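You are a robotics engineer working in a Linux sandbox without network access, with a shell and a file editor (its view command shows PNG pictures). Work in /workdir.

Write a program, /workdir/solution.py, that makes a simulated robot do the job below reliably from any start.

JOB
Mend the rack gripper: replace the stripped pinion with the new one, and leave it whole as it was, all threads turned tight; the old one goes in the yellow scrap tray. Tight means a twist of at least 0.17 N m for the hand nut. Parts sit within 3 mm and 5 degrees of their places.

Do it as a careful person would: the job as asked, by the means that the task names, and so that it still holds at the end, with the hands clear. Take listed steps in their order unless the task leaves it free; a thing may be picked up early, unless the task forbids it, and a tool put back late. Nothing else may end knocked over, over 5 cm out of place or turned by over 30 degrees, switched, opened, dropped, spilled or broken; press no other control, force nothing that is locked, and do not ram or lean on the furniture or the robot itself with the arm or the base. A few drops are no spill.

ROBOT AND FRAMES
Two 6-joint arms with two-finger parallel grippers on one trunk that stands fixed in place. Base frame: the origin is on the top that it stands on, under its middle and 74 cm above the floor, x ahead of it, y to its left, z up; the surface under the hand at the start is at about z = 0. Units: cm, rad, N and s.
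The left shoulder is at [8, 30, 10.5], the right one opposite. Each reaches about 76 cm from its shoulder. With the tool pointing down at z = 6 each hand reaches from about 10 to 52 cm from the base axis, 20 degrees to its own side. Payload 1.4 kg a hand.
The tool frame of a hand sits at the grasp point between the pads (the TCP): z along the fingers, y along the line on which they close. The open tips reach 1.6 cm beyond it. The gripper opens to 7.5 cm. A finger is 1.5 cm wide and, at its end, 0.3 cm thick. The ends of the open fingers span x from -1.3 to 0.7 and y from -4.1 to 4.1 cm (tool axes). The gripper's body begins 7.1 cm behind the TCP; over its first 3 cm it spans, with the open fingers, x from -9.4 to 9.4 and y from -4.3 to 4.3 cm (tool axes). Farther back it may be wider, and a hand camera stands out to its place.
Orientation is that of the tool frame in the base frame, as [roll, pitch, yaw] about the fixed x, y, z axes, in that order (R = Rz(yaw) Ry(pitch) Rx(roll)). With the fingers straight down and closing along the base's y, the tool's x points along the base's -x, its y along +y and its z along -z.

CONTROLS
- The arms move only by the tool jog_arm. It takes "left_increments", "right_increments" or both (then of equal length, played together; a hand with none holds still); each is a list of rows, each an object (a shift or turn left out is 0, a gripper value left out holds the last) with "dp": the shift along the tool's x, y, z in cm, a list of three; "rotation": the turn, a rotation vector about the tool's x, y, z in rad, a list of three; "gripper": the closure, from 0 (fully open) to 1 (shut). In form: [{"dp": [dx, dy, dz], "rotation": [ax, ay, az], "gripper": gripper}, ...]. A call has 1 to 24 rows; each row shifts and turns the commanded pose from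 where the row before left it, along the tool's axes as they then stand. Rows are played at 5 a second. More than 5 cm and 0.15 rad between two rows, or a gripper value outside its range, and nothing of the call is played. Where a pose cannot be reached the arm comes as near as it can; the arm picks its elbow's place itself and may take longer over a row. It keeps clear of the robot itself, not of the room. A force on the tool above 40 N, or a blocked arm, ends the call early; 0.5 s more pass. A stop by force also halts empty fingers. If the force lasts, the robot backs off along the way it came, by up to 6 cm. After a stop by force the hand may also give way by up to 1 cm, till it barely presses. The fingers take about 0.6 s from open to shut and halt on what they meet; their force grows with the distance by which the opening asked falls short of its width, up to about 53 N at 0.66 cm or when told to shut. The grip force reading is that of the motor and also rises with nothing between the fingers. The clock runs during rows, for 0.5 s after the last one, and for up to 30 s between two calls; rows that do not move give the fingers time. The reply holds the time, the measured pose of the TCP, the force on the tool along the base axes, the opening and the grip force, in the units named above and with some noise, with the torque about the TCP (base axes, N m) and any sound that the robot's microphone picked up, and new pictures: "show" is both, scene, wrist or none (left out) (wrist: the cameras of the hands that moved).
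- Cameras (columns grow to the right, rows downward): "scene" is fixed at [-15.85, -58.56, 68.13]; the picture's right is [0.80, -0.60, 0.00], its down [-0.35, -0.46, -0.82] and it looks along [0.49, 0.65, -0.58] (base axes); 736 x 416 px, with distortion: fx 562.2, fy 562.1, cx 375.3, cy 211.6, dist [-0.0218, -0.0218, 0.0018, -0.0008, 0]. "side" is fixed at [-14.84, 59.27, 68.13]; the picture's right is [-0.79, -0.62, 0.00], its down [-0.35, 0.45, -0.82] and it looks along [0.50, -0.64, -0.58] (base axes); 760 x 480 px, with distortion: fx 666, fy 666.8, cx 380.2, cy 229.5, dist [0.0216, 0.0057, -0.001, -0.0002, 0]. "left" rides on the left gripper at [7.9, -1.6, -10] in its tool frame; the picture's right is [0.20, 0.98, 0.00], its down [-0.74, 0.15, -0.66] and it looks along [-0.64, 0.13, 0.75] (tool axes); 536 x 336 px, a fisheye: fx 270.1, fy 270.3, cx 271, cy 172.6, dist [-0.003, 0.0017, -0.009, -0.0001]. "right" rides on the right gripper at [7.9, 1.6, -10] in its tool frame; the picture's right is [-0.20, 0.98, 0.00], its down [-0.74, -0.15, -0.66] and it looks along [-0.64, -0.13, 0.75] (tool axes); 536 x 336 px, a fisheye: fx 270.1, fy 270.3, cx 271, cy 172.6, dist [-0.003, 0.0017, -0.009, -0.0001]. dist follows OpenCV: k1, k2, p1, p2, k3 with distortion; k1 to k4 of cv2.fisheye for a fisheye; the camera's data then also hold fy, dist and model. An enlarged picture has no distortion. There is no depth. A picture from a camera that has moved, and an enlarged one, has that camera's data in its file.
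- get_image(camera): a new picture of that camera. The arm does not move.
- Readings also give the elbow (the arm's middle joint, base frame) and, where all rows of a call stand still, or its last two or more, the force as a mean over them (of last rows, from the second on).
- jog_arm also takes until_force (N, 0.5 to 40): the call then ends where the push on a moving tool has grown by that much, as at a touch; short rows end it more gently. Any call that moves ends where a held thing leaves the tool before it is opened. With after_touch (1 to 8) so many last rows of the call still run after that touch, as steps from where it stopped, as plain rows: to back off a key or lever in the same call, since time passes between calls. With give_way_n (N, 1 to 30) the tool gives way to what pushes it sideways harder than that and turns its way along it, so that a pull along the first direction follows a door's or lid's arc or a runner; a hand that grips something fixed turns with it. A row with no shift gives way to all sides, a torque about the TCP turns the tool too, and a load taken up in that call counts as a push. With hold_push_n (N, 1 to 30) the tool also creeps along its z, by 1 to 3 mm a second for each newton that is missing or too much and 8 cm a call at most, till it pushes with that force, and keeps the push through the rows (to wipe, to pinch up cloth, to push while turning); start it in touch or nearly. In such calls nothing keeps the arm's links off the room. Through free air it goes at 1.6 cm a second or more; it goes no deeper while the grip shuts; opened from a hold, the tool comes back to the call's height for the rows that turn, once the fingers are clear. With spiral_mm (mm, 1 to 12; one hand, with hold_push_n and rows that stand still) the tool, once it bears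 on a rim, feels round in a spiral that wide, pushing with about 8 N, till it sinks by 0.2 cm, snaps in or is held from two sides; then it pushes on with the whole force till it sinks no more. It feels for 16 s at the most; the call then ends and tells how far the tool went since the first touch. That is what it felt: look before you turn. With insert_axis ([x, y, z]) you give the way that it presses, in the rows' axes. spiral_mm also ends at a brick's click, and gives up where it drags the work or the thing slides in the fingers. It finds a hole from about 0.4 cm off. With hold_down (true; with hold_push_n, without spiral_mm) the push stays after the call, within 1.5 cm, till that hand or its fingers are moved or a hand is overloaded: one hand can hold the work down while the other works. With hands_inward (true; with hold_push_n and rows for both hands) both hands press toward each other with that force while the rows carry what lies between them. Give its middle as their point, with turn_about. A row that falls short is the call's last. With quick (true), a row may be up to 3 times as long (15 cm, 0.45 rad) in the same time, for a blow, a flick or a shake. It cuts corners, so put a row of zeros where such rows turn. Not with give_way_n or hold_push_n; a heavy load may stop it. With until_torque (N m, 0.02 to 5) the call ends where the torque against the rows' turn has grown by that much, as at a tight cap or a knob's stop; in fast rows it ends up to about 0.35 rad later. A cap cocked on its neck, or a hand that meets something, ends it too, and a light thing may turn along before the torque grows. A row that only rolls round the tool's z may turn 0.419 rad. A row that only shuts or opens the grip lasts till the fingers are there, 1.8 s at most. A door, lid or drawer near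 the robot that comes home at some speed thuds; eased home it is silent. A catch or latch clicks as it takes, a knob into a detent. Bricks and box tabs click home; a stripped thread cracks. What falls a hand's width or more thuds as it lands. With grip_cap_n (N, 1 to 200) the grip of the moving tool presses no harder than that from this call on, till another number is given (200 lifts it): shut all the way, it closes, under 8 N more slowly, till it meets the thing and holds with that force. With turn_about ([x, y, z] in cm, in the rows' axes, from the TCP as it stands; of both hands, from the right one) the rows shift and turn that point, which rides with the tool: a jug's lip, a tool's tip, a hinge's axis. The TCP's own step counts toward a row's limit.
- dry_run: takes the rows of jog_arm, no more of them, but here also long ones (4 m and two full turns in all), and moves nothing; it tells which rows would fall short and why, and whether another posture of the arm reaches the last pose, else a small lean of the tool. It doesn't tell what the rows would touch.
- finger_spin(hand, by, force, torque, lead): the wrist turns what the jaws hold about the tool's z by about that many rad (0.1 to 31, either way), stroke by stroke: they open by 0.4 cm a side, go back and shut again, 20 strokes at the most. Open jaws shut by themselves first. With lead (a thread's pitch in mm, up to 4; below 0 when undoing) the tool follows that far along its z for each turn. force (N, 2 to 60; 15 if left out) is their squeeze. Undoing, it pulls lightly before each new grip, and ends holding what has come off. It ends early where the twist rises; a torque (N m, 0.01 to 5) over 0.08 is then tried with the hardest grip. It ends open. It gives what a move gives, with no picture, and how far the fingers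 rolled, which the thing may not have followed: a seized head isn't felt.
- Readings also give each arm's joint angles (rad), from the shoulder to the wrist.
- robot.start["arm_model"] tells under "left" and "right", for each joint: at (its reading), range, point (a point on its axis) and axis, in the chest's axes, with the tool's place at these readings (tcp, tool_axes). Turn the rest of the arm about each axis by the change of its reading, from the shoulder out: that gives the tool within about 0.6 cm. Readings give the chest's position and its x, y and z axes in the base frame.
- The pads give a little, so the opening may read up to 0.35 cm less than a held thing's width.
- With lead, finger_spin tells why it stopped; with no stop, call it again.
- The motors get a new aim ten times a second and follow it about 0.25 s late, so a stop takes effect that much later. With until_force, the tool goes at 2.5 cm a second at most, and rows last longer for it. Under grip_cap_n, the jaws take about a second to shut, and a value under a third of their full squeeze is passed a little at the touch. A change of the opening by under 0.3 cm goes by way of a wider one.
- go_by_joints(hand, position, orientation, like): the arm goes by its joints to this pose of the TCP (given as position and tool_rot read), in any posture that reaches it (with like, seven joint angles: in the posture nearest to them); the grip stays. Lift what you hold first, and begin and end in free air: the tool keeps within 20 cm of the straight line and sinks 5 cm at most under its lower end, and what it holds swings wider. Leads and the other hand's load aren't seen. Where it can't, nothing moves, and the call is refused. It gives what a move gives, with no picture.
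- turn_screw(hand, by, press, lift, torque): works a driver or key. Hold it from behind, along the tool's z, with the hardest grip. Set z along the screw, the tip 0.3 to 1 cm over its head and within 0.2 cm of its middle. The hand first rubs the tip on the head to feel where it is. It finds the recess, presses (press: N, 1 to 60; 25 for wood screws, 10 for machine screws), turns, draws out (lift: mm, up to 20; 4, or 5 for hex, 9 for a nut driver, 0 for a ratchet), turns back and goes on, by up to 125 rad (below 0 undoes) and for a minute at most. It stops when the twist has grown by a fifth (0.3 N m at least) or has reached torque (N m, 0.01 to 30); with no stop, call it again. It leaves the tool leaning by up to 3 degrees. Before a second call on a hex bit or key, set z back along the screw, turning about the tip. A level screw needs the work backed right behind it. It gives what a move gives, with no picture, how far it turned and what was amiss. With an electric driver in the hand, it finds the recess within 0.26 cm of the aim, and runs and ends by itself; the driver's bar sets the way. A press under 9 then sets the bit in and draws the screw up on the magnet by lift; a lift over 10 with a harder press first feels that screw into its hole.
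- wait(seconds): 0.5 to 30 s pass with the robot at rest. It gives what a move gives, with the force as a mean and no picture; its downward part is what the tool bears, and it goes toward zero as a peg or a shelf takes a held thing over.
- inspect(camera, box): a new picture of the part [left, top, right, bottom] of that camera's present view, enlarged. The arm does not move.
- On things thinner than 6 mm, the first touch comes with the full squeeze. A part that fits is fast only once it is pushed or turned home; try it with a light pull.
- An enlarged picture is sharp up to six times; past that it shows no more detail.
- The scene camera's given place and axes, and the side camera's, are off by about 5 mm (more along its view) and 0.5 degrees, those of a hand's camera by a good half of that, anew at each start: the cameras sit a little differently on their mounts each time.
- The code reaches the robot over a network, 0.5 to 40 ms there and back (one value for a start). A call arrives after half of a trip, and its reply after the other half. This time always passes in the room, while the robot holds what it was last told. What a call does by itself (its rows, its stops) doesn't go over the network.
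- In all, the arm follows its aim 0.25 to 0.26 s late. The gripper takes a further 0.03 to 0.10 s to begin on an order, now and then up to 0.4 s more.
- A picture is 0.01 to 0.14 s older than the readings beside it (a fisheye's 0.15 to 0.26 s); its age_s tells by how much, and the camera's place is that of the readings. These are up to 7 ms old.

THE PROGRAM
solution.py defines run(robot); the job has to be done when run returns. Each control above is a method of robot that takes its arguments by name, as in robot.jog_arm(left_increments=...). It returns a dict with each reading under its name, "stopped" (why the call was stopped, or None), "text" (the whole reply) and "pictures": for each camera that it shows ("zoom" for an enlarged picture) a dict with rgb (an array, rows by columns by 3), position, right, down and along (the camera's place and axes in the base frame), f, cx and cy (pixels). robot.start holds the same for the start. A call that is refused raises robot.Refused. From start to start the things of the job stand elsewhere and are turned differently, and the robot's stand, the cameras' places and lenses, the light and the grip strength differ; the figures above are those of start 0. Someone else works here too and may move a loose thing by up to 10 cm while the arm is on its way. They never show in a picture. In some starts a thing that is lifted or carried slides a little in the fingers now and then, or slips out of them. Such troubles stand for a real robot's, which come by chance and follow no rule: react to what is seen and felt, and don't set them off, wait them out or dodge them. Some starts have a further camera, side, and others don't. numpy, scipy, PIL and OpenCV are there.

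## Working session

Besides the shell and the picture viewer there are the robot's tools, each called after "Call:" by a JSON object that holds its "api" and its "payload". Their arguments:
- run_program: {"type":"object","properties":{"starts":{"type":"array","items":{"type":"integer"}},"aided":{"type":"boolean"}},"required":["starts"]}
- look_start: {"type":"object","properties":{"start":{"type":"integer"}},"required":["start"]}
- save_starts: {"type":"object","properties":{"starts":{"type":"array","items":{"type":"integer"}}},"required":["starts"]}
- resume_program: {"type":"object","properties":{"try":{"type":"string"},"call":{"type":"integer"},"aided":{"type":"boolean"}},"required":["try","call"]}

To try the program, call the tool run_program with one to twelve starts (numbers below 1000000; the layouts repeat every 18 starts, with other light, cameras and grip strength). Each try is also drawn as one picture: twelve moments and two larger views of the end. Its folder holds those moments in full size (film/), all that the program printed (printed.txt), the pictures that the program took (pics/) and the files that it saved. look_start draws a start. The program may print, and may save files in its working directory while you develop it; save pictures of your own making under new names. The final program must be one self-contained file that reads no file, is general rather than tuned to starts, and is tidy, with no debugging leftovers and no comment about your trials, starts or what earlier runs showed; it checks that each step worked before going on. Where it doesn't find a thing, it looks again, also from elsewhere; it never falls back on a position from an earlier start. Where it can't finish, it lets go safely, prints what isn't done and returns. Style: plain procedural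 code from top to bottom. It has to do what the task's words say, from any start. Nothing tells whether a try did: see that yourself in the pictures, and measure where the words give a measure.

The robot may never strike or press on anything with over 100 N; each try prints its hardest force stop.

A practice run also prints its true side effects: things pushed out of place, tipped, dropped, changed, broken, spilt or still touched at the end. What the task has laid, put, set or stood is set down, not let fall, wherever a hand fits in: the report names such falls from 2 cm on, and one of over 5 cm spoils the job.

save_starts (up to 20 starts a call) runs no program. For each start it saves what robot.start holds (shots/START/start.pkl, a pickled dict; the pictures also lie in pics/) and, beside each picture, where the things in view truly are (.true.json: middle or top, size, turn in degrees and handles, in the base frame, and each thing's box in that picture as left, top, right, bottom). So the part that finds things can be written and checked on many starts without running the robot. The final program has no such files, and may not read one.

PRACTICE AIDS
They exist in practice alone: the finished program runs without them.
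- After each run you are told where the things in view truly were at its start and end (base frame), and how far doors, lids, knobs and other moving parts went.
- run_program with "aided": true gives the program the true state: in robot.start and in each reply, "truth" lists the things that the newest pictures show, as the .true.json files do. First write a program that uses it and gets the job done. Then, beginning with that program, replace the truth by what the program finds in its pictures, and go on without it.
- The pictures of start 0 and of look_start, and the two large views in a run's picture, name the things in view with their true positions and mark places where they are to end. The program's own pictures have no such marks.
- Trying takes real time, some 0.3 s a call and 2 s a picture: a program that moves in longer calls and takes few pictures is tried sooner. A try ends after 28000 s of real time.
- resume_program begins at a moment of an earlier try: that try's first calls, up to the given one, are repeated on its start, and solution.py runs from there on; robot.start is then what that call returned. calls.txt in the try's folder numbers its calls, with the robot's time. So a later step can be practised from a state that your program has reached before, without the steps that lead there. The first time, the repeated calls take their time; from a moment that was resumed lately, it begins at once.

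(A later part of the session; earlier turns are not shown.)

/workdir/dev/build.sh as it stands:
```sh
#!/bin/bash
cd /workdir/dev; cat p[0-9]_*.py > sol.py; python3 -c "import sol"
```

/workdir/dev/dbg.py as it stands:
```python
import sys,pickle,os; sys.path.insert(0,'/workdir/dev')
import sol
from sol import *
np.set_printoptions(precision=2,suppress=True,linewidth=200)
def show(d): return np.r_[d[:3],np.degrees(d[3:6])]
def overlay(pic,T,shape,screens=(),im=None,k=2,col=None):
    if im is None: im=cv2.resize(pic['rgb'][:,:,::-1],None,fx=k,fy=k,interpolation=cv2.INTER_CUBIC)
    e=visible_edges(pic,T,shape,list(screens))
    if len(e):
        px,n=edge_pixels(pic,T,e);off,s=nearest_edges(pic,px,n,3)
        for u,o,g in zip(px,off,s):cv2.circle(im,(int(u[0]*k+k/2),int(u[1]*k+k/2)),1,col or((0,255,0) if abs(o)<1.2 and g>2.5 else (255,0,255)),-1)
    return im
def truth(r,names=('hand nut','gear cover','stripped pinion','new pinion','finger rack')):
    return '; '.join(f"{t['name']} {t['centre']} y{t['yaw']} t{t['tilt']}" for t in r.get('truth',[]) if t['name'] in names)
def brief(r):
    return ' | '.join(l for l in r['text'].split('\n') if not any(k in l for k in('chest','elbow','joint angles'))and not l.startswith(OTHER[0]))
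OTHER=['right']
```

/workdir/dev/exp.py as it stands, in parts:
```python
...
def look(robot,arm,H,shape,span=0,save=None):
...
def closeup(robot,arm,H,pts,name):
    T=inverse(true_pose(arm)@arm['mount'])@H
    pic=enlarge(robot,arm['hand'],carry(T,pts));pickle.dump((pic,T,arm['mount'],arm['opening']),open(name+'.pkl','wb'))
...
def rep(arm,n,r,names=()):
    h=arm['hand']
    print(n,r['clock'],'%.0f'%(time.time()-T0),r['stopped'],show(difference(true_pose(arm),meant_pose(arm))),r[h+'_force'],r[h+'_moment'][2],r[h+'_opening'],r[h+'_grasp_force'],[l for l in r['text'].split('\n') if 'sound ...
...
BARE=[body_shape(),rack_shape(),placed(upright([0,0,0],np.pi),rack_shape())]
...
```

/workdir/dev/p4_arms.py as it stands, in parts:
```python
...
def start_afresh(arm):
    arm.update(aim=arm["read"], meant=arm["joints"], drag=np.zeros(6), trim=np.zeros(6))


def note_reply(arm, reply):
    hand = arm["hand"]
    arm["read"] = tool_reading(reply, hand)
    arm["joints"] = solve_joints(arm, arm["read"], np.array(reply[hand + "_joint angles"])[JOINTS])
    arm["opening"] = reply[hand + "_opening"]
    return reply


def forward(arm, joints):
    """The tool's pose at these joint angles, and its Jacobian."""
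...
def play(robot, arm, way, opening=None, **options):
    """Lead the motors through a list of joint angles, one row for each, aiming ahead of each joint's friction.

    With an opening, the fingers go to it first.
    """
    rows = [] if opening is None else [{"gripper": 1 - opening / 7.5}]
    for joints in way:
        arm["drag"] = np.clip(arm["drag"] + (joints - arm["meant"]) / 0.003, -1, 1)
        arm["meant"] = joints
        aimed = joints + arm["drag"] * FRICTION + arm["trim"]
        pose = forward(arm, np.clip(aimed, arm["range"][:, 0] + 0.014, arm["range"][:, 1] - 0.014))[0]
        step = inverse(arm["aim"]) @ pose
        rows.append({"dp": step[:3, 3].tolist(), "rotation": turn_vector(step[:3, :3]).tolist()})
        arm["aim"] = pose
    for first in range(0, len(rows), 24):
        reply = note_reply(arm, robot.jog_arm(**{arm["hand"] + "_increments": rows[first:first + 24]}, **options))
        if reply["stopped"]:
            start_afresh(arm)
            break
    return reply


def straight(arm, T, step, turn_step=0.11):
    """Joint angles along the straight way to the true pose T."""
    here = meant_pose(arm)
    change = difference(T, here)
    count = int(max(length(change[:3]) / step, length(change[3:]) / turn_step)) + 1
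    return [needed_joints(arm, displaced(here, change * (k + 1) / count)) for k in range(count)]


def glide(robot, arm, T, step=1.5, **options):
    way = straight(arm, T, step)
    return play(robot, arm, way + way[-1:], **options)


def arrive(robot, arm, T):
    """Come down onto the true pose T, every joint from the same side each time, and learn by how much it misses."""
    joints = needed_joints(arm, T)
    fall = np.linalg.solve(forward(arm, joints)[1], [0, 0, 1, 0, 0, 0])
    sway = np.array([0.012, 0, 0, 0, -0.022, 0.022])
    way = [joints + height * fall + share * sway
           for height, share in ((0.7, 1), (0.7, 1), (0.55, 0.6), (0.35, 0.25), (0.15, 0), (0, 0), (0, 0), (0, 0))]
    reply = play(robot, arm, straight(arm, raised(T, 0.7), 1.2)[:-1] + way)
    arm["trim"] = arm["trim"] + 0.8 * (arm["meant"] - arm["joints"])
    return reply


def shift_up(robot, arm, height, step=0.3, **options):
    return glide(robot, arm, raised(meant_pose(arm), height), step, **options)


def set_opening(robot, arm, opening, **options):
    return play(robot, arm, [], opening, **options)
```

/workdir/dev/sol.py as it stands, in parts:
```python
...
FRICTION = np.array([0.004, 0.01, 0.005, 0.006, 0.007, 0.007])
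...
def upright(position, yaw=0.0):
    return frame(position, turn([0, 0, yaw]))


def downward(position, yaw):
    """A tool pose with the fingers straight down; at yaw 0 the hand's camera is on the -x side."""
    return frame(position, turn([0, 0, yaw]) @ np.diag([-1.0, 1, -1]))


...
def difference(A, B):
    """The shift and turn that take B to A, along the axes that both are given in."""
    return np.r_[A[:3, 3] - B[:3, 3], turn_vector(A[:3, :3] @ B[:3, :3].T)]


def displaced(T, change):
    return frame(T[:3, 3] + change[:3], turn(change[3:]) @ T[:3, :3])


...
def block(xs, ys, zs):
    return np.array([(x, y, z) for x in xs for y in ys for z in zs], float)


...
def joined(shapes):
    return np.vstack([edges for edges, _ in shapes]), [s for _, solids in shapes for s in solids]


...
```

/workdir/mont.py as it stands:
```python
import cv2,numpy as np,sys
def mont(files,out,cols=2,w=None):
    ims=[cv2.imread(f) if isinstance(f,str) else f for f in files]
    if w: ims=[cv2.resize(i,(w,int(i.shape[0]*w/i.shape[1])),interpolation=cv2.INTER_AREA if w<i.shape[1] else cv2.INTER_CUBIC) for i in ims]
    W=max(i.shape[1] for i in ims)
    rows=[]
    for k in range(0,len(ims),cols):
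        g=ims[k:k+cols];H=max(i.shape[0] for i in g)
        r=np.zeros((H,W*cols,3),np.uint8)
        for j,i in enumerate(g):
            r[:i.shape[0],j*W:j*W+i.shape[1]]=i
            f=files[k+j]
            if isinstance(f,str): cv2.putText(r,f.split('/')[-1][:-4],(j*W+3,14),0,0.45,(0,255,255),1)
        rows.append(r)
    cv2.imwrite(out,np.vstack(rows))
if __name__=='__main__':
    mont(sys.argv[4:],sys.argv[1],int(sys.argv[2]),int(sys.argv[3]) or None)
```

Call:
{"api": "resume_program", "payload": {"try": "009_start13", "call": 86, "aided": true}}

```text
start 13: the program ran to its end; ended at 277 s after 64 calls; force stops 0; side effects: none; picture: runs/010_start13/film.png
truly, at the start (base frame, cm): finger rack middle [29.7, 6.8, 7.0], turned -90.0 degrees; finger rack middle [28.3, 3.2, 7.0], turned 90.0 degrees; new pinion middle [29.1, 23.7, 1.2], turned -11.0 degrees; gear cover middle [29.0, 5.0, 5.6], turned -90.0 degrees; hand nut middle [25.7, 5.0, 6.6], turned -90.0 degrees; hand nut middle [32.3, 5.0, 6.6], turned -90.0 degrees; stripped pinion middle [29.0, 5.0, 5.3], turned -90.0 degrees; yellow scrap tray top [18.9, -17.3, 0.4], turned -75.0 degrees; scrap tray middle [18.9, -17.3, 1.5], turned -75.0 degrees; gripper housing middle [29.0, 5.0, 3.6], turned -90.0 degrees; parts bin middle [62.0, -47.0, 6.3], turned -94.0 degrees; leaflet middle [62.6, -2.1, 13.3], turned -88.0 degrees; steel parts dish middle [63.0, 55.0, 2.1], turned -90.0 degrees
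truly, at the end (base frame, cm): finger rack middle [29.7, 7.2, 7.0], turned -90.0 degrees; finger rack middle [28.3, 2.8, 7.0], turned 90.0 degrees; new pinion middle [29.1, 23.7, 1.2], turned -11.0 degrees; gear cover middle [29.5, 6.7, 6.6], turned -122.0 degrees; hand nut middle [17.9, 14.0, 0.7], turned -159.0 degrees; hand nut middle [17.7, 18.9, 0.7], turned 34.0 degrees; stripped pinion middle [29.0, 5.0, 5.3], turned -75.0 degrees; yellow scrap tray top [18.9, -17.3, 0.4], turned -75.0 degrees; gripper housing middle [29.0, 5.0, 3.6], turned -90.0 degrees; scrap tray middle [18.9, -17.3, 1.5], turned -75.0 degrees; parts bin middle [62.0, -47.0, 6.3], turned -94.0 degrees; leaflet middle [62.6, -2.1, 13.3], turned -88.0 degrees
look 0.49 [-0.04 -0.14 -0.01  0.25  0.55 -0.95]
look 0.90 [-0.12  0.03  0.01 -0.07 -0.63 -0.99]
down 200.6 310 None [-0.06  0.02 -0.05 -0.01  0.17  0.22] [-0.3, 0.6, 0.1] 0.06 6.55 0.1 [] 
look 0.90 [ 0.05  0.08  0.01 -0.06 -0.06  0.1 ]
grip 201.5 312 None [ 0.01 -0.04 -0.12 -0.13  0.05  0.23] [1.4, -1.1, 2.0] -0.03 5.49 54.7 [] finger rack [29.7, 6.8, 7.0] y-90.0 t0; finger rack [28.3, 3.2, 7.0] y90.0 t0; gear cover [29.0, 5.0, 5.6] y-90.0 t0
lift 203.4 315 None [-0.05  0.1  -0.45  0.63  0.45 -0.14] [-0.4, 0.7, -0.2] 0.0 5.49 55.3 [] finger rack [29.7, 6.8, 7.0] y-90.0 t0; finger rack [28.3, 3.2, 7.0] y90.0 t0; gear cover [29.0, 5.1, 7.8] y-90.0 t1
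look 0.89 [ 0.04 -0.1  -0.05  0.12 -0.04  0.18]
set 210.1 322 None [ 0.48 -0.34 -0.09  0.03 -0.38 -0.29] [-0.3, -0.2, 4.8] 0.0 4.79 0.0 [] 
open 211.0 323 None [ 0.54 -0.9   0.01 -1.41 -0.39 -0.11] [-0.5, -2.0, 4.5] 0.01 6.58 0.1 [] gear cover [29.0, 5.2, 7.2] y-91.0 t25
look 0.78 [-0.01  0.06  0.    0.03  0.68 -0.21]
look 0.87 [-0.13 -0.05 -0.02  0.03 -0.63 -0.  ]
look 0.79 [ 0.2   0.04 -0.17  0.02  1.08 -0.08]
look 0.82 [-0.15 -0.03  0.03  0.35 -1.1   0.15]
down 234.7 356 None [-0.25 -0.27  1.56 -1.37 -0.18 -0.12] [1.0, -2.3, 10.8] 0.02 3.19 0.0 [] 
grip 235.6 359 None [-0.51 -0.73  1.71 -3.01  0.6  -0.34] [0.1, -1.6, 7.6] -0.03 0.98 0.0 [] finger rack [30.0, 7.3, 7.3] y-90.0 t7; finger rack [28.3, 2.8, 7.0] y90.0 t0; stripped pinion [29.0, 5.0, 5.3] y-76.0 t0
lift 237.9 363 None [ 0.02  0.24 -0.55  0.24 -0.54 -0.16] [-1.9, 1.2, -1.0] 0.02 1.01 0.1 [] finger rack [29.7, 7.2, 7.0] y-90.0 t0; finger rack [28.3, 2.8, 7.0] y90.0 t0; stripped pinion [29.0, 5.0, 5.3] y-75.0 t0
look 0.79 [ 0.03  0.04  0.05 -0.64  0.15 -0.19]
set 244.3 373 None [ 0.11  0.33 -0.87  1.11 -0.46  0.12] [-1.0, 0.1, 6.0] 0.04 0.98 0.1 [] 
open 245.6 375 None [ 0.09  0.35 -0.82  1.1  -0.51  0.18] [0.4, -0.3, -0.3] 0.01 3.19 0.0 [] stripped pinion [29.0, 5.0, 5.3] y-75.0 t0
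look 0.79 [ 0.01  0.03 -0.07  0.25  0.34  0.17]
look 0.78 [-0.06 -0.02 -0.03 -0.08 -0.24 -0.1 ]
look 0.73 [ 0.2   0.01 -0.13  0.22  1.08  0.09]
```

```bash
cd /workdir; ls runs
```

```text
002_start1
003_start4
004_start13
005_start13
006_start13
006_start6
007_start13
008_start13
009_start13
010_start13
```

View /workdir/runs/010_start13/film.png

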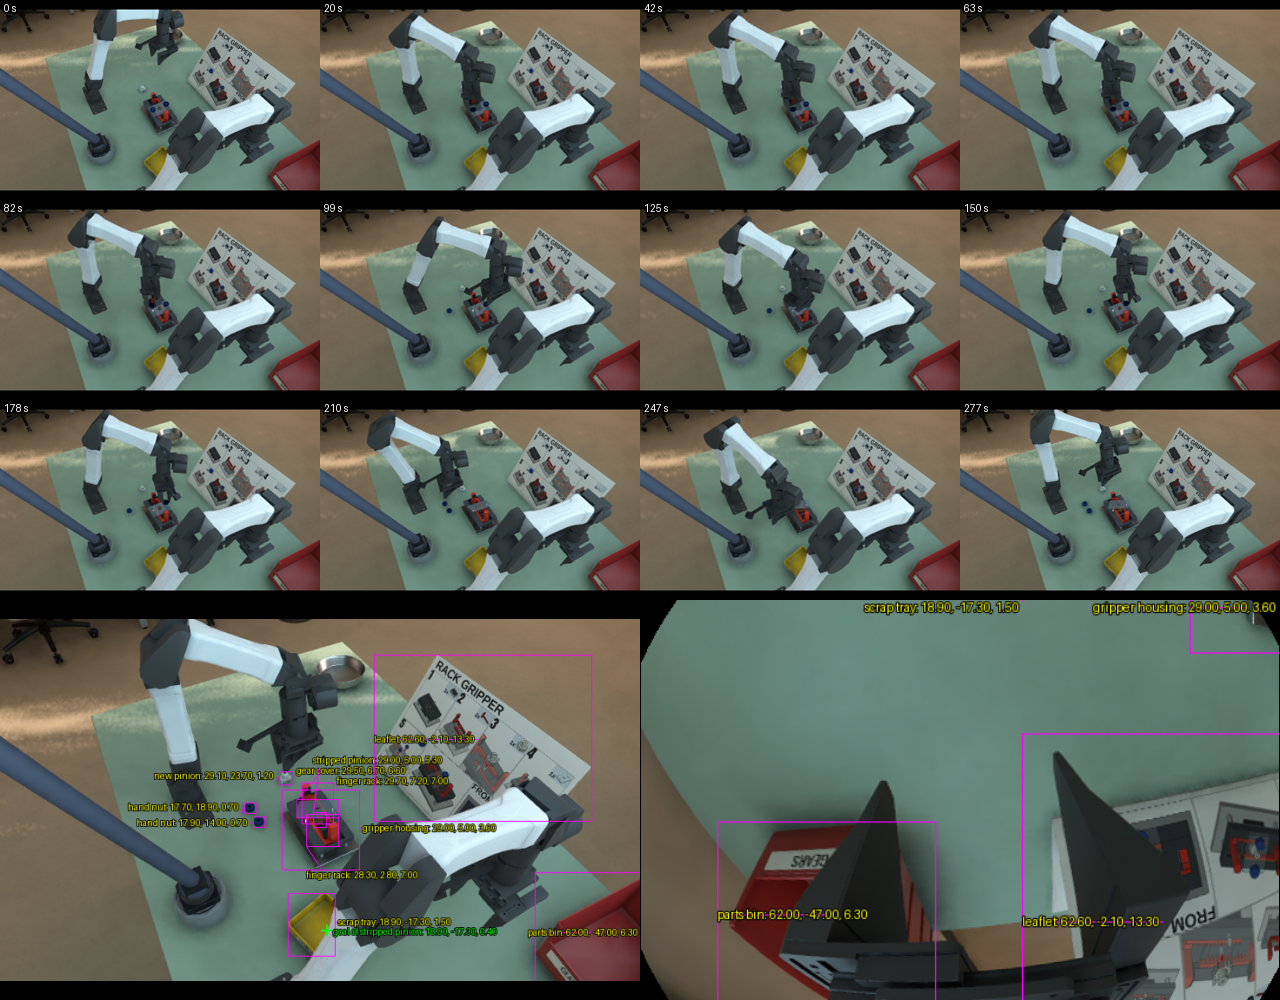

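```bash
cd /workdir && head -n 24 runs/010_start13/calls.txt | tail -n 24; sed -n 86,112p runs/010_start13/calls.txt; python3 - <<'E'
import pickle,cv2
for n in ['cov0','cov1','cov2','cov3','covpark','in0']:
    p=pickle.load(open(f'runs/010_start13/{n}.pkl','rb'))[0]
    cv2.imwrite(f'v/z_{n}.png',p['rgb'][:,:,::-1])
E
python3 mont.py v/a.png 3 500 v/z_cov0.png v/z_cov1.png v/z_cov2.png v/z_cov3.png v/z_covpark.png v/z_in0.png
```

```text
1 2.2 s jog_arm
2 2.2 s inspect
3 6.8 s jog_arm
4 6.8 s inspect
5 7.9 s jog_arm
6 8.8 s jog_arm
7 11.3 s jog_arm
8 11.3 s inspect
9 13.5 s jog_arm
10 13.5 s inspect
11 16.7 s jog_arm
12 20.2 s jog_arm
13 23.8 s jog_arm
14 27.3 s jog_arm
15 30.8 s jog_arm
16 34.5 s jog_arm
17 38.0 s jog_arm
18 41.8 s jog_arm
19 45.3 s jog_arm
20 48.8 s jog_arm
21 52.4 s jog_arm
22 55.9 s jog_arm
23 59.4 s jog_arm
24 63.0 s jog_arm
86 190.8 s jog_arm
87 190.8 s get_image
88 191.7 s jog_arm
89 193.6 s jog_arm
90 195.7 s jog_arm
91 195.7 s inspect
92 198.2 s jog_arm
93 198.2 s inspect
94 200.6 s jog_arm
95 200.6 s inspect
96 201.5 s jog_arm
97 203.4 s jog_arm
98 203.5 s inspect
99 204.7 s jog_arm
100 205.6 s jog_arm
101 208.3 s jog_arm
102 210.1 s jog_arm
103 211.0 s jog_arm
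104 212.5 s jog_arm
105 212.5 s inspect
106 213.8 s jog_arm
107 214.8 s jog_arm
108 217.3 s jog_arm
109 219.6 s jog_arm
110 219.6 s inspect
111 219.7 s inspect
112 222.6 s jog_arm
```

View /workdir/v/a.png

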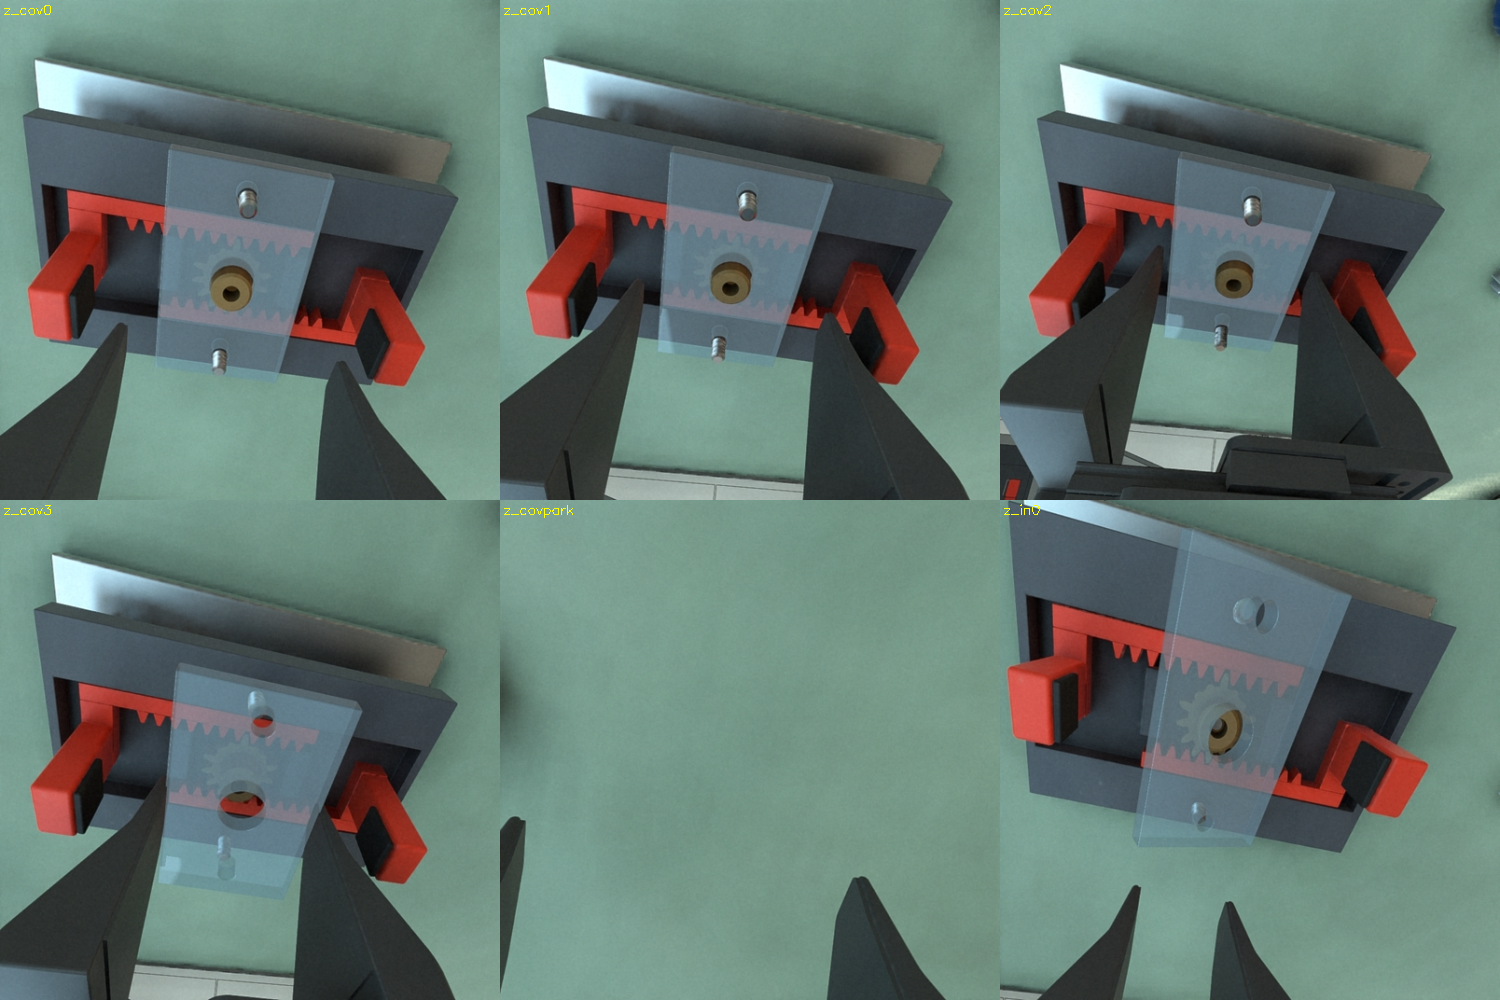

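```bash
cd /workdir && cat > solution.py <<'E'
import sys; sys.path.insert(0,'/workdir/dev')
from exp import *
def run(robot):
    print(robot.start['text']); print(truth(robot.start,('gear cover',)))
    print(robot.get_image(camera='left')['truth'])
E
```

```text
(no output)
```

Call:
{"api": "resume_program", "payload": {"try": "010_start13", "call": 100, "aided": true}}

```text
start 13: the program ran to its end; ended at 207 s after 1 calls; force stops 0; side effects: grp cover is still touched; picture: runs/011_start13/film.png
truly, at the start (base frame, cm): finger rack middle [29.7, 6.8, 7.0], turned -90.0 degrees; finger rack middle [28.3, 3.2, 7.0], turned 90.0 degrees; new pinion middle [29.1, 23.7, 1.2], turned -11.0 degrees; gear cover middle [29.0, 5.0, 5.6], turned -90.0 degrees; hand nut middle [25.7, 5.0, 6.6], turned -90.0 degrees; hand nut middle [32.3, 5.0, 6.6], turned -90.0 degrees; stripped pinion middle [29.0, 5.0, 5.3], turned -90.0 degrees; yellow scrap tray top [18.9, -17.3, 0.4], turned -75.0 degrees; scrap tray middle [18.9, -17.3, 1.5], turned -75.0 degrees; gripper housing middle [29.0, 5.0, 3.6], turned -90.0 degrees; parts bin middle [62.0, -47.0, 6.3], turned -94.0 degrees; leaflet middle [62.6, -2.1, 13.3], turned -88.0 degrees; steel parts dish middle [63.0, 55.0, 2.1], turned -90.0 degrees
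truly, at the end (base frame, cm): finger rack middle [29.7, 6.8, 7.0], turned -90.0 degrees; finger rack middle [28.3, 3.2, 7.0], turned 90.0 degrees; new pinion middle [29.1, 23.7, 1.2], turned -11.0 degrees; gear cover middle [18.9, 25.3, 11.8], turned -91.0 degrees; hand nut middle [17.9, 14.0, 0.7], turned -159.0 degrees; hand nut middle [17.7, 18.9, 0.7], turned 34.0 degrees; stripped pinion middle [29.0, 5.0, 5.3], turned -90.0 degrees; yellow scrap tray top [18.9, -17.3, 0.4], turned -75.0 degrees; gripper housing middle [29.0, 5.0, 3.6], turned -90.0 degrees; scrap tray middle [18.9, -17.3, 1.5], turned -75.0 degrees; parts bin middle [62.0, -47.0, 6.3], turned -94.0 degrees; leaflet middle [62.6, -2.1, 13.3], turned -88.0 degrees
clock: 207.0
left_position: [18.9, 25.3, 13.2]
left_tool_rot: [-3.114, -0.021, -3.126]
left_force: [1.6, -0.9, -1.1]
left_moment: [0.04, -0.05, 0.04]
left_opening: 5.49
left_grasp_force: 54.9
left_joint angles: [0.23, -0.346, 0.0, 2.086, 1.415, 1.538, 0.246]
left_elbow: [-0.81, 31.61, 35.3]
right_position: [39.68, -29.57, 12.5]
right_tool_rot: [3.136, -0.017, 3.14]
right_force: [0.1, 0.1, -0.1]
right_moment: [0.02, 0.03, -0.01]
right_opening: 7.5
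right_grasp_force: 0.1
right_joint angles: [0.009, 0.445, 0.0, 1.283, 1.431, 1.564, 0.01]
right_elbow: [19.4, -29.9, 34.34]
left joints allow a turn about the tool's z of: [2.443, -1.571]
chest position: [-0.0, 0.02, 10.49]
chest axes: [[1.0, 0.0, 0.0], [0.0, 1.0, 0.0], [0.0, 0.0, 1.0]]
gear cover [18.9, 25.3, 11.8] y-91.0 t1
[{'name': 'finger rack', 'centre': [29.7, 6.8, 7.0], 'size': [9.2, 3.2, 5.8], 'yaw': -90.0, 'tilt': 0, 'foot_top_z': [4.1, 9.9]}, {'name': 'finger rack', 'centre': [28.3, 3.2, 7.0], 'size': [9.2, 3.2, 5.8], 'yaw': 90.0, 'tilt': 0, 'foot_top_z': [4.1, 9.9]}, {'name': 'new pinion', 'centre': [29.1, 23.7, 1.2], 'size': [3.1, 3.2, 2.4], 'yaw': -11.0, 'tilt': 0, 'foot_top_z': [0.0, 2.4]}, {'name': 'gear cover', 'centre': [18.9, 25.3, 11.8], 'size': [5.6, 8.8, 0.8], 'yaw': -91.0, 'tilt': 1, 'foot_top_z': [11.3, 12.3]}, {'name': 'hand nut', 'centre': [17.9, 14.0, 0.7], 'size': [2.5, 2.5, 1.3], 'yaw': -159.0, 'tilt': 0, 'foot_top_z': [0.0, 1.3]}, {'name': 'hand nut', 'centre': [17.7, 18.9, 0.7], 'size': [2.5, 2.5, 1.3], 'yaw': 34.0, 'tilt': 0, 'foot_top_z': [0.0, 1.3]}, {'name': 'stripped pinion', 'centre': [29.0, 5.0, 5.3], 'size': [3.1, 3.2, 2.4], 'yaw': -90.0, 'tilt': 0, 'foot_top_z': [4.1, 6.5]}, {'name': 'yellow scrap tray', 'top': [18.9, -17.3, 0.4], 'size': [11.2, 9.2], 'yaw': -75.0}, {'name': 'gripper housing', 'centre': [29.0, 5.0, 3.6], 'size': [17.0, 11.0, 7.2], 'yaw': -90.0, 'tilt': 0, 'foot_top_z': [0.0, 7.2]}, {'name': 'scrap tray', 'centre': [18.9, -17.3, 1.5], 'size': [12.0, 10.0, 3.0], 'yaw': -75.0, 'tilt': 0, 'foot_top_z': [0.0, 3.0]}, {'name': 'parts bin', 'centre': [62.0, -47.0, 6.3], 'size': [15.0, 23.5, 12.5], 'yaw': -94.0, 'tilt': 0, 'foot_top_z': [0.0, 12.5], 'handles': [[50.6, -46.2, 6.5]]}, {'name': 'leaflet', 'centre': [62.6, -2.1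, 13.3], 'size': [42.0, 19.3, 26.5], 'yaw': -88.0, 'tilt': 0, 'foot_top_z': [0.0, 26.5]}]
```

```bash
cd /workdir; ls runs/011*; ls runs/010_start13/film
```

```text
calls.txt
film
film.png
pics
printed.txt
solution.py
00_0s.png
01_20s.png
02_42s.png
03_63s.png
04_82s.png
05_99s.png
06_125s.png
07_150s.png
08_178s.png
09_210s.png
10_247s.png
11_277s.png
```

```bash
cd /workdir && python3 - <<'E'
s=open('dev/p4_arms.py').read()
s=s.replace('''drag=np.zeros(6), trim=np.zeros(6))''','''drag=np.zeros(6))''')
s=s.replace(''' + arm["trim"]
        pose''','''
        pose''')
s=s.replace('''    arm["trim"] = arm["trim"] + 0.8 * (arm["meant"] - arm["joints"])
''','''    correct_aim(arm, 0.8)
''')
s=s.replace('''def straight(''','''def correct_aim(arm, share):
    """In free air the motors' place tells where their aim lies; the next rows make up for its error."""
    told = forward(arm, arm["joints"] + arm["drag"] * FRICTION)[0]
    arm["aim"] = displaced(arm["aim"], share * difference(told, arm["aim"]))


def straight(''')
open('dev/p4_arms.py','w').write(s)
E
bash dev/build.sh
cat > solution.py <<'E'
import sys; sys.path.insert(0,'/workdir/dev')
from exp import *
def go(robot,arm,T,step=3):
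    r=glide(robot,arm,T,step);correct_aim(arm,.8)
    if r['stopped']:print('STOP',r['stopped'])
def run(robot):
    arm,H=pickle.load(open('/workdir/runs/009_start13/state.pkl','rb'));h=H[:3,3]
    note_reply(arm,robot.start);start_afresh(arm)
    r=robot.get_image(camera='left');robot.start['pictures']={'left':r['pictures']['left']}
    park=[19,25.5]
    go(robot,arm,downward(park+[3],0),2.5)
    rep(arm,'set',glide(robot,arm,downward(park+[1.5],0),.3))
    rep(arm,'open',set_opening(robot,arm,6.6),('gear cover',))
    shift_up(robot,arm,3,1);closeup(robot,arm,upright(park+[0]),block((-5,5),(-3.5,3.5),(0,1)),'covpark')
    go(robot,arm,downward(park+[13],0),3)
    set_opening(robot,arm,3.2)
    shape=joined(BARE)
    go(robot,arm,downward(h+[3,0,13],0),3)
    for k,(dx,dy,z,yaw) in enumerate(((5,0,12,0),(0,-3,13,-1.5),(0,0,11,0),(0,0,9.6,0))):
        arrive(robot,arm,downward(h+[dx,dy,z],yaw));look(robot,arm,H,shape,save='in%d'%k)
        closeup(robot,arm,H,block((-2.4,2.4),(-2.4,2.4),(4,6.5)),'inclose%d'%k)
    rep(arm,'down',arrive(robot,arm,downward(h+[0,0,7.1],0)))
    rep(arm,'grip',set_opening(robot,arm,.9),('stripped pinion','finger rack'))
    rep(arm,'lift',shift_up(robot,arm,3,.4),('stripped pinion','finger rack'));look(robot,arm,H,shape,save='old')
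    closeup(robot,arm,H,block((-2.4,2.4),(-2.4,2.4),(4,9.5)),'oldclose')
    go(robot,arm,downward(h+[0,0,11.5],0),2)
    park=[16,6]
    go(robot,arm,downward(park+[11.5],0),3)
    go(robot,arm,downward(park+[4.5],0),2.5)
    rep(arm,'set',glide(robot,arm,downward(park+[2.8],0),.3))
    rep(arm,'open',set_opening(robot,arm,3.2),('stripped pinion',))
    shift_up(robot,arm,3,1);closeup(robot,arm,upright(park+[0]),block((-2,2),(-2,2),(0,2.4)),'oldpark')
    go(robot,arm,downward(park+[13.5],0),3)
    go(robot,arm,downward(h+[3,0,13],0),3)
    for k,(dx,dy,z,yaw) in enumerate(((5,0,12,0),(0,-3,13,-1.5),(0,0,11,0))):
        arrive(robot,arm,downward(h+[dx,dy,z],yaw));look(robot,arm,H,shape,save='empty%d'%k)
        closeup(robot,arm,H,block((-2.4,2.4),(-2.4,2.4),(4,6.5)),'emptyclose%d'%k)
    P=np.array([29.1,23.7,0])
    go(robot,arm,downward(h+[0,0,13.5],0),3)
    go(robot,arm,downward(P+[0,0,13.5],0),3)
    for k,(dx,z,yaw) in enumerate(((5,8,0),(0,6,-1.5),(0,6,0))):
        arrive(robot,arm,downward(P+[dx,0,z],yaw));closeup(robot,arm,upright(P),block((-2,2),(-2,2),(0,2.4)),'new%d'%k)
    pickle.dump((arm,H),open('state.pkl','wb'))
E
```

```text
(no output)
```

Call:
{"api": "resume_program", "payload": {"try": "010_start13", "call": 100, "aided": true}}

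```text
start 13: the program ran to its end; ended at 277 s after 52 calls; force stops 0; side effects: none; picture: runs/012_start13/film.png
truly, at the start (base frame, cm): finger rack middle [29.7, 6.8, 7.0], turned -90.0 degrees; finger rack middle [28.3, 3.2, 7.0], turned 90.0 degrees; new pinion middle [29.1, 23.7, 1.2], turned -11.0 degrees; gear cover middle [29.0, 5.0, 5.6], turned -90.0 degrees; hand nut middle [25.7, 5.0, 6.6], turned -90.0 degrees; hand nut middle [32.3, 5.0, 6.6], turned -90.0 degrees; stripped pinion middle [29.0, 5.0, 5.3], turned -90.0 degrees; yellow scrap tray top [18.9, -17.3, 0.4], turned -75.0 degrees; scrap tray middle [18.9, -17.3, 1.5], turned -75.0 degrees; gripper housing middle [29.0, 5.0, 3.6], turned -90.0 degrees; parts bin middle [62.0, -47.0, 6.3], turned -94.0 degrees; leaflet middle [62.6, -2.1, 13.3], turned -88.0 degrees; steel parts dish middle [63.0, 55.0, 2.1], turned -90.0 degrees
truly, at the end (base frame, cm): finger rack middle [29.7, 6.8, 7.0], turned -90.0 degrees; finger rack middle [28.3, 3.2, 7.0], turned 90.0 degrees; new pinion middle [29.1, 23.7, 1.2], turned -11.0 degrees; gear cover middle [18.8, 25.4, 0.4], turned -92.0 degrees; hand nut middle [17.9, 14.0, 0.7], turned -159.0 degrees; hand nut middle [17.7, 18.9, 0.7], turned 34.0 degrees; stripped pinion middle [15.9, 5.9, 1.2], turned -87.0 degrees; yellow scrap tray top [18.9, -17.3, 0.4], turned -75.0 degrees; gripper housing middle [29.0, 5.0, 3.6], turned -90.0 degrees; scrap tray middle [18.9, -17.3, 1.5], turned -75.0 degrees; parts bin middle [62.0, -47.0, 6.3], turned -94.0 degrees; leaflet middle [62.6, -2.1, 13.3], turned -88.0 degrees
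set 210.2 8 None [-0.12 -0.03 -0.03 -0.19  0.37 -0.48] [0.1, 0.2, -0.3] 0.01 5.49 55.1 [] 
open 211.1 9 None [-0.11 -0.   -0.07 -0.24  0.32 -0.36] [1.6, -0.1, 0.3] -0.02 6.58 0.0 [] gear cover [18.8, 25.4, 0.4] y-92.0 t0
look 0.84 [-0.08 -0.1  -0.07  0.21  0.67 -1.88]
look 0.81 [ 0.08 -0.01 -0.11 -0.11  0.37 -0.07]
look 0.91 [-0.23 -0.06  0.04  0.41 -1.2   0.22]
look 0.90 [ 0.04  0.04  0.05 -0.15  0.06 -0.09]
down 234.0 39 None [-0.08  0.04 -0.07 -0.05  0.1   0.11] [0.3, 0.5, 1.2] 0.01 3.19 0.1 [] 
grip 234.9 40 None [-0.05 -0.05 -0.07 -0.33  0.1   0.23] [0.1, -1.4, 2.3] -0.01 1.48 39.0 [] finger rack [29.7, 6.8, 7.0] y-90.0 t0; finger rack [28.3, 3.2, 7.0] y90.0 t0; stripped pinion [29.0, 5.0, 5.3] y-87.0 t0
lift 237.2 44 None [-0.2   0.15 -0.26  0.19  0.27 -0.01] [0.1, 0.0, -0.6] -0.03 1.48 39.2 [] finger rack [29.7, 6.8, 7.0] y-90.0 t0; finger rack [28.3, 3.2, 7.0] y90.0 t0; stripped pinion [28.9, 5.2, 8.0] y-87.0 t0
look 0.91 [ 0.08 -0.   -0.07 -0.11  0.05  0.04]
set 243.7 54 None [-0.04 -0.    0.12  0.17  0.16  0.13] [-0.4, 0.8, 2.8] 0.0 1.48 33.6 [] 
open 244.6 55 None [-0.06  0.04 -0.06  0.47  0.33  0.23] [-1.0, -0.2, 0.7] 0.0 3.19 0.1 [] stripped pinion [15.9, 5.9, 1.2] y-87.0 t0
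look 0.84 [ 0.01  0.04  0.01  0.07  0.57 -0.12]
look 0.86 [ 0.08 -0.07 -0.14  0.12  0.62 -0.12]
look 0.92 [-0.24  0.03  0.05  0.01 -1.27  0.16]
```

```bash
cd /workdir; cat > dev/pk.py <<'E'
import pickle,cv2,sys,os
run,cols,w,*names=sys.argv[1:]
for n in names:
    p=pickle.load(open(f'/workdir/runs/{run}/{n}.pkl','rb'))[0]
    cv2.imwrite(f'/workdir/v/z_{n}.png',p['rgb'][:,:,::-1])
os.system(f'cd /workdir; python3 mont.py v/a.png {cols} {w} '+' '.join(f'v/z_{n}.png' for n in names))
E
python3 dev/pk.py 012_start13 4 480 covpark inclose0 inclose3 oldclose oldpark empty0 emptyclose0 emptyclose1 emptyclose2 new0 new1 new2
```

```text
(no output)
```

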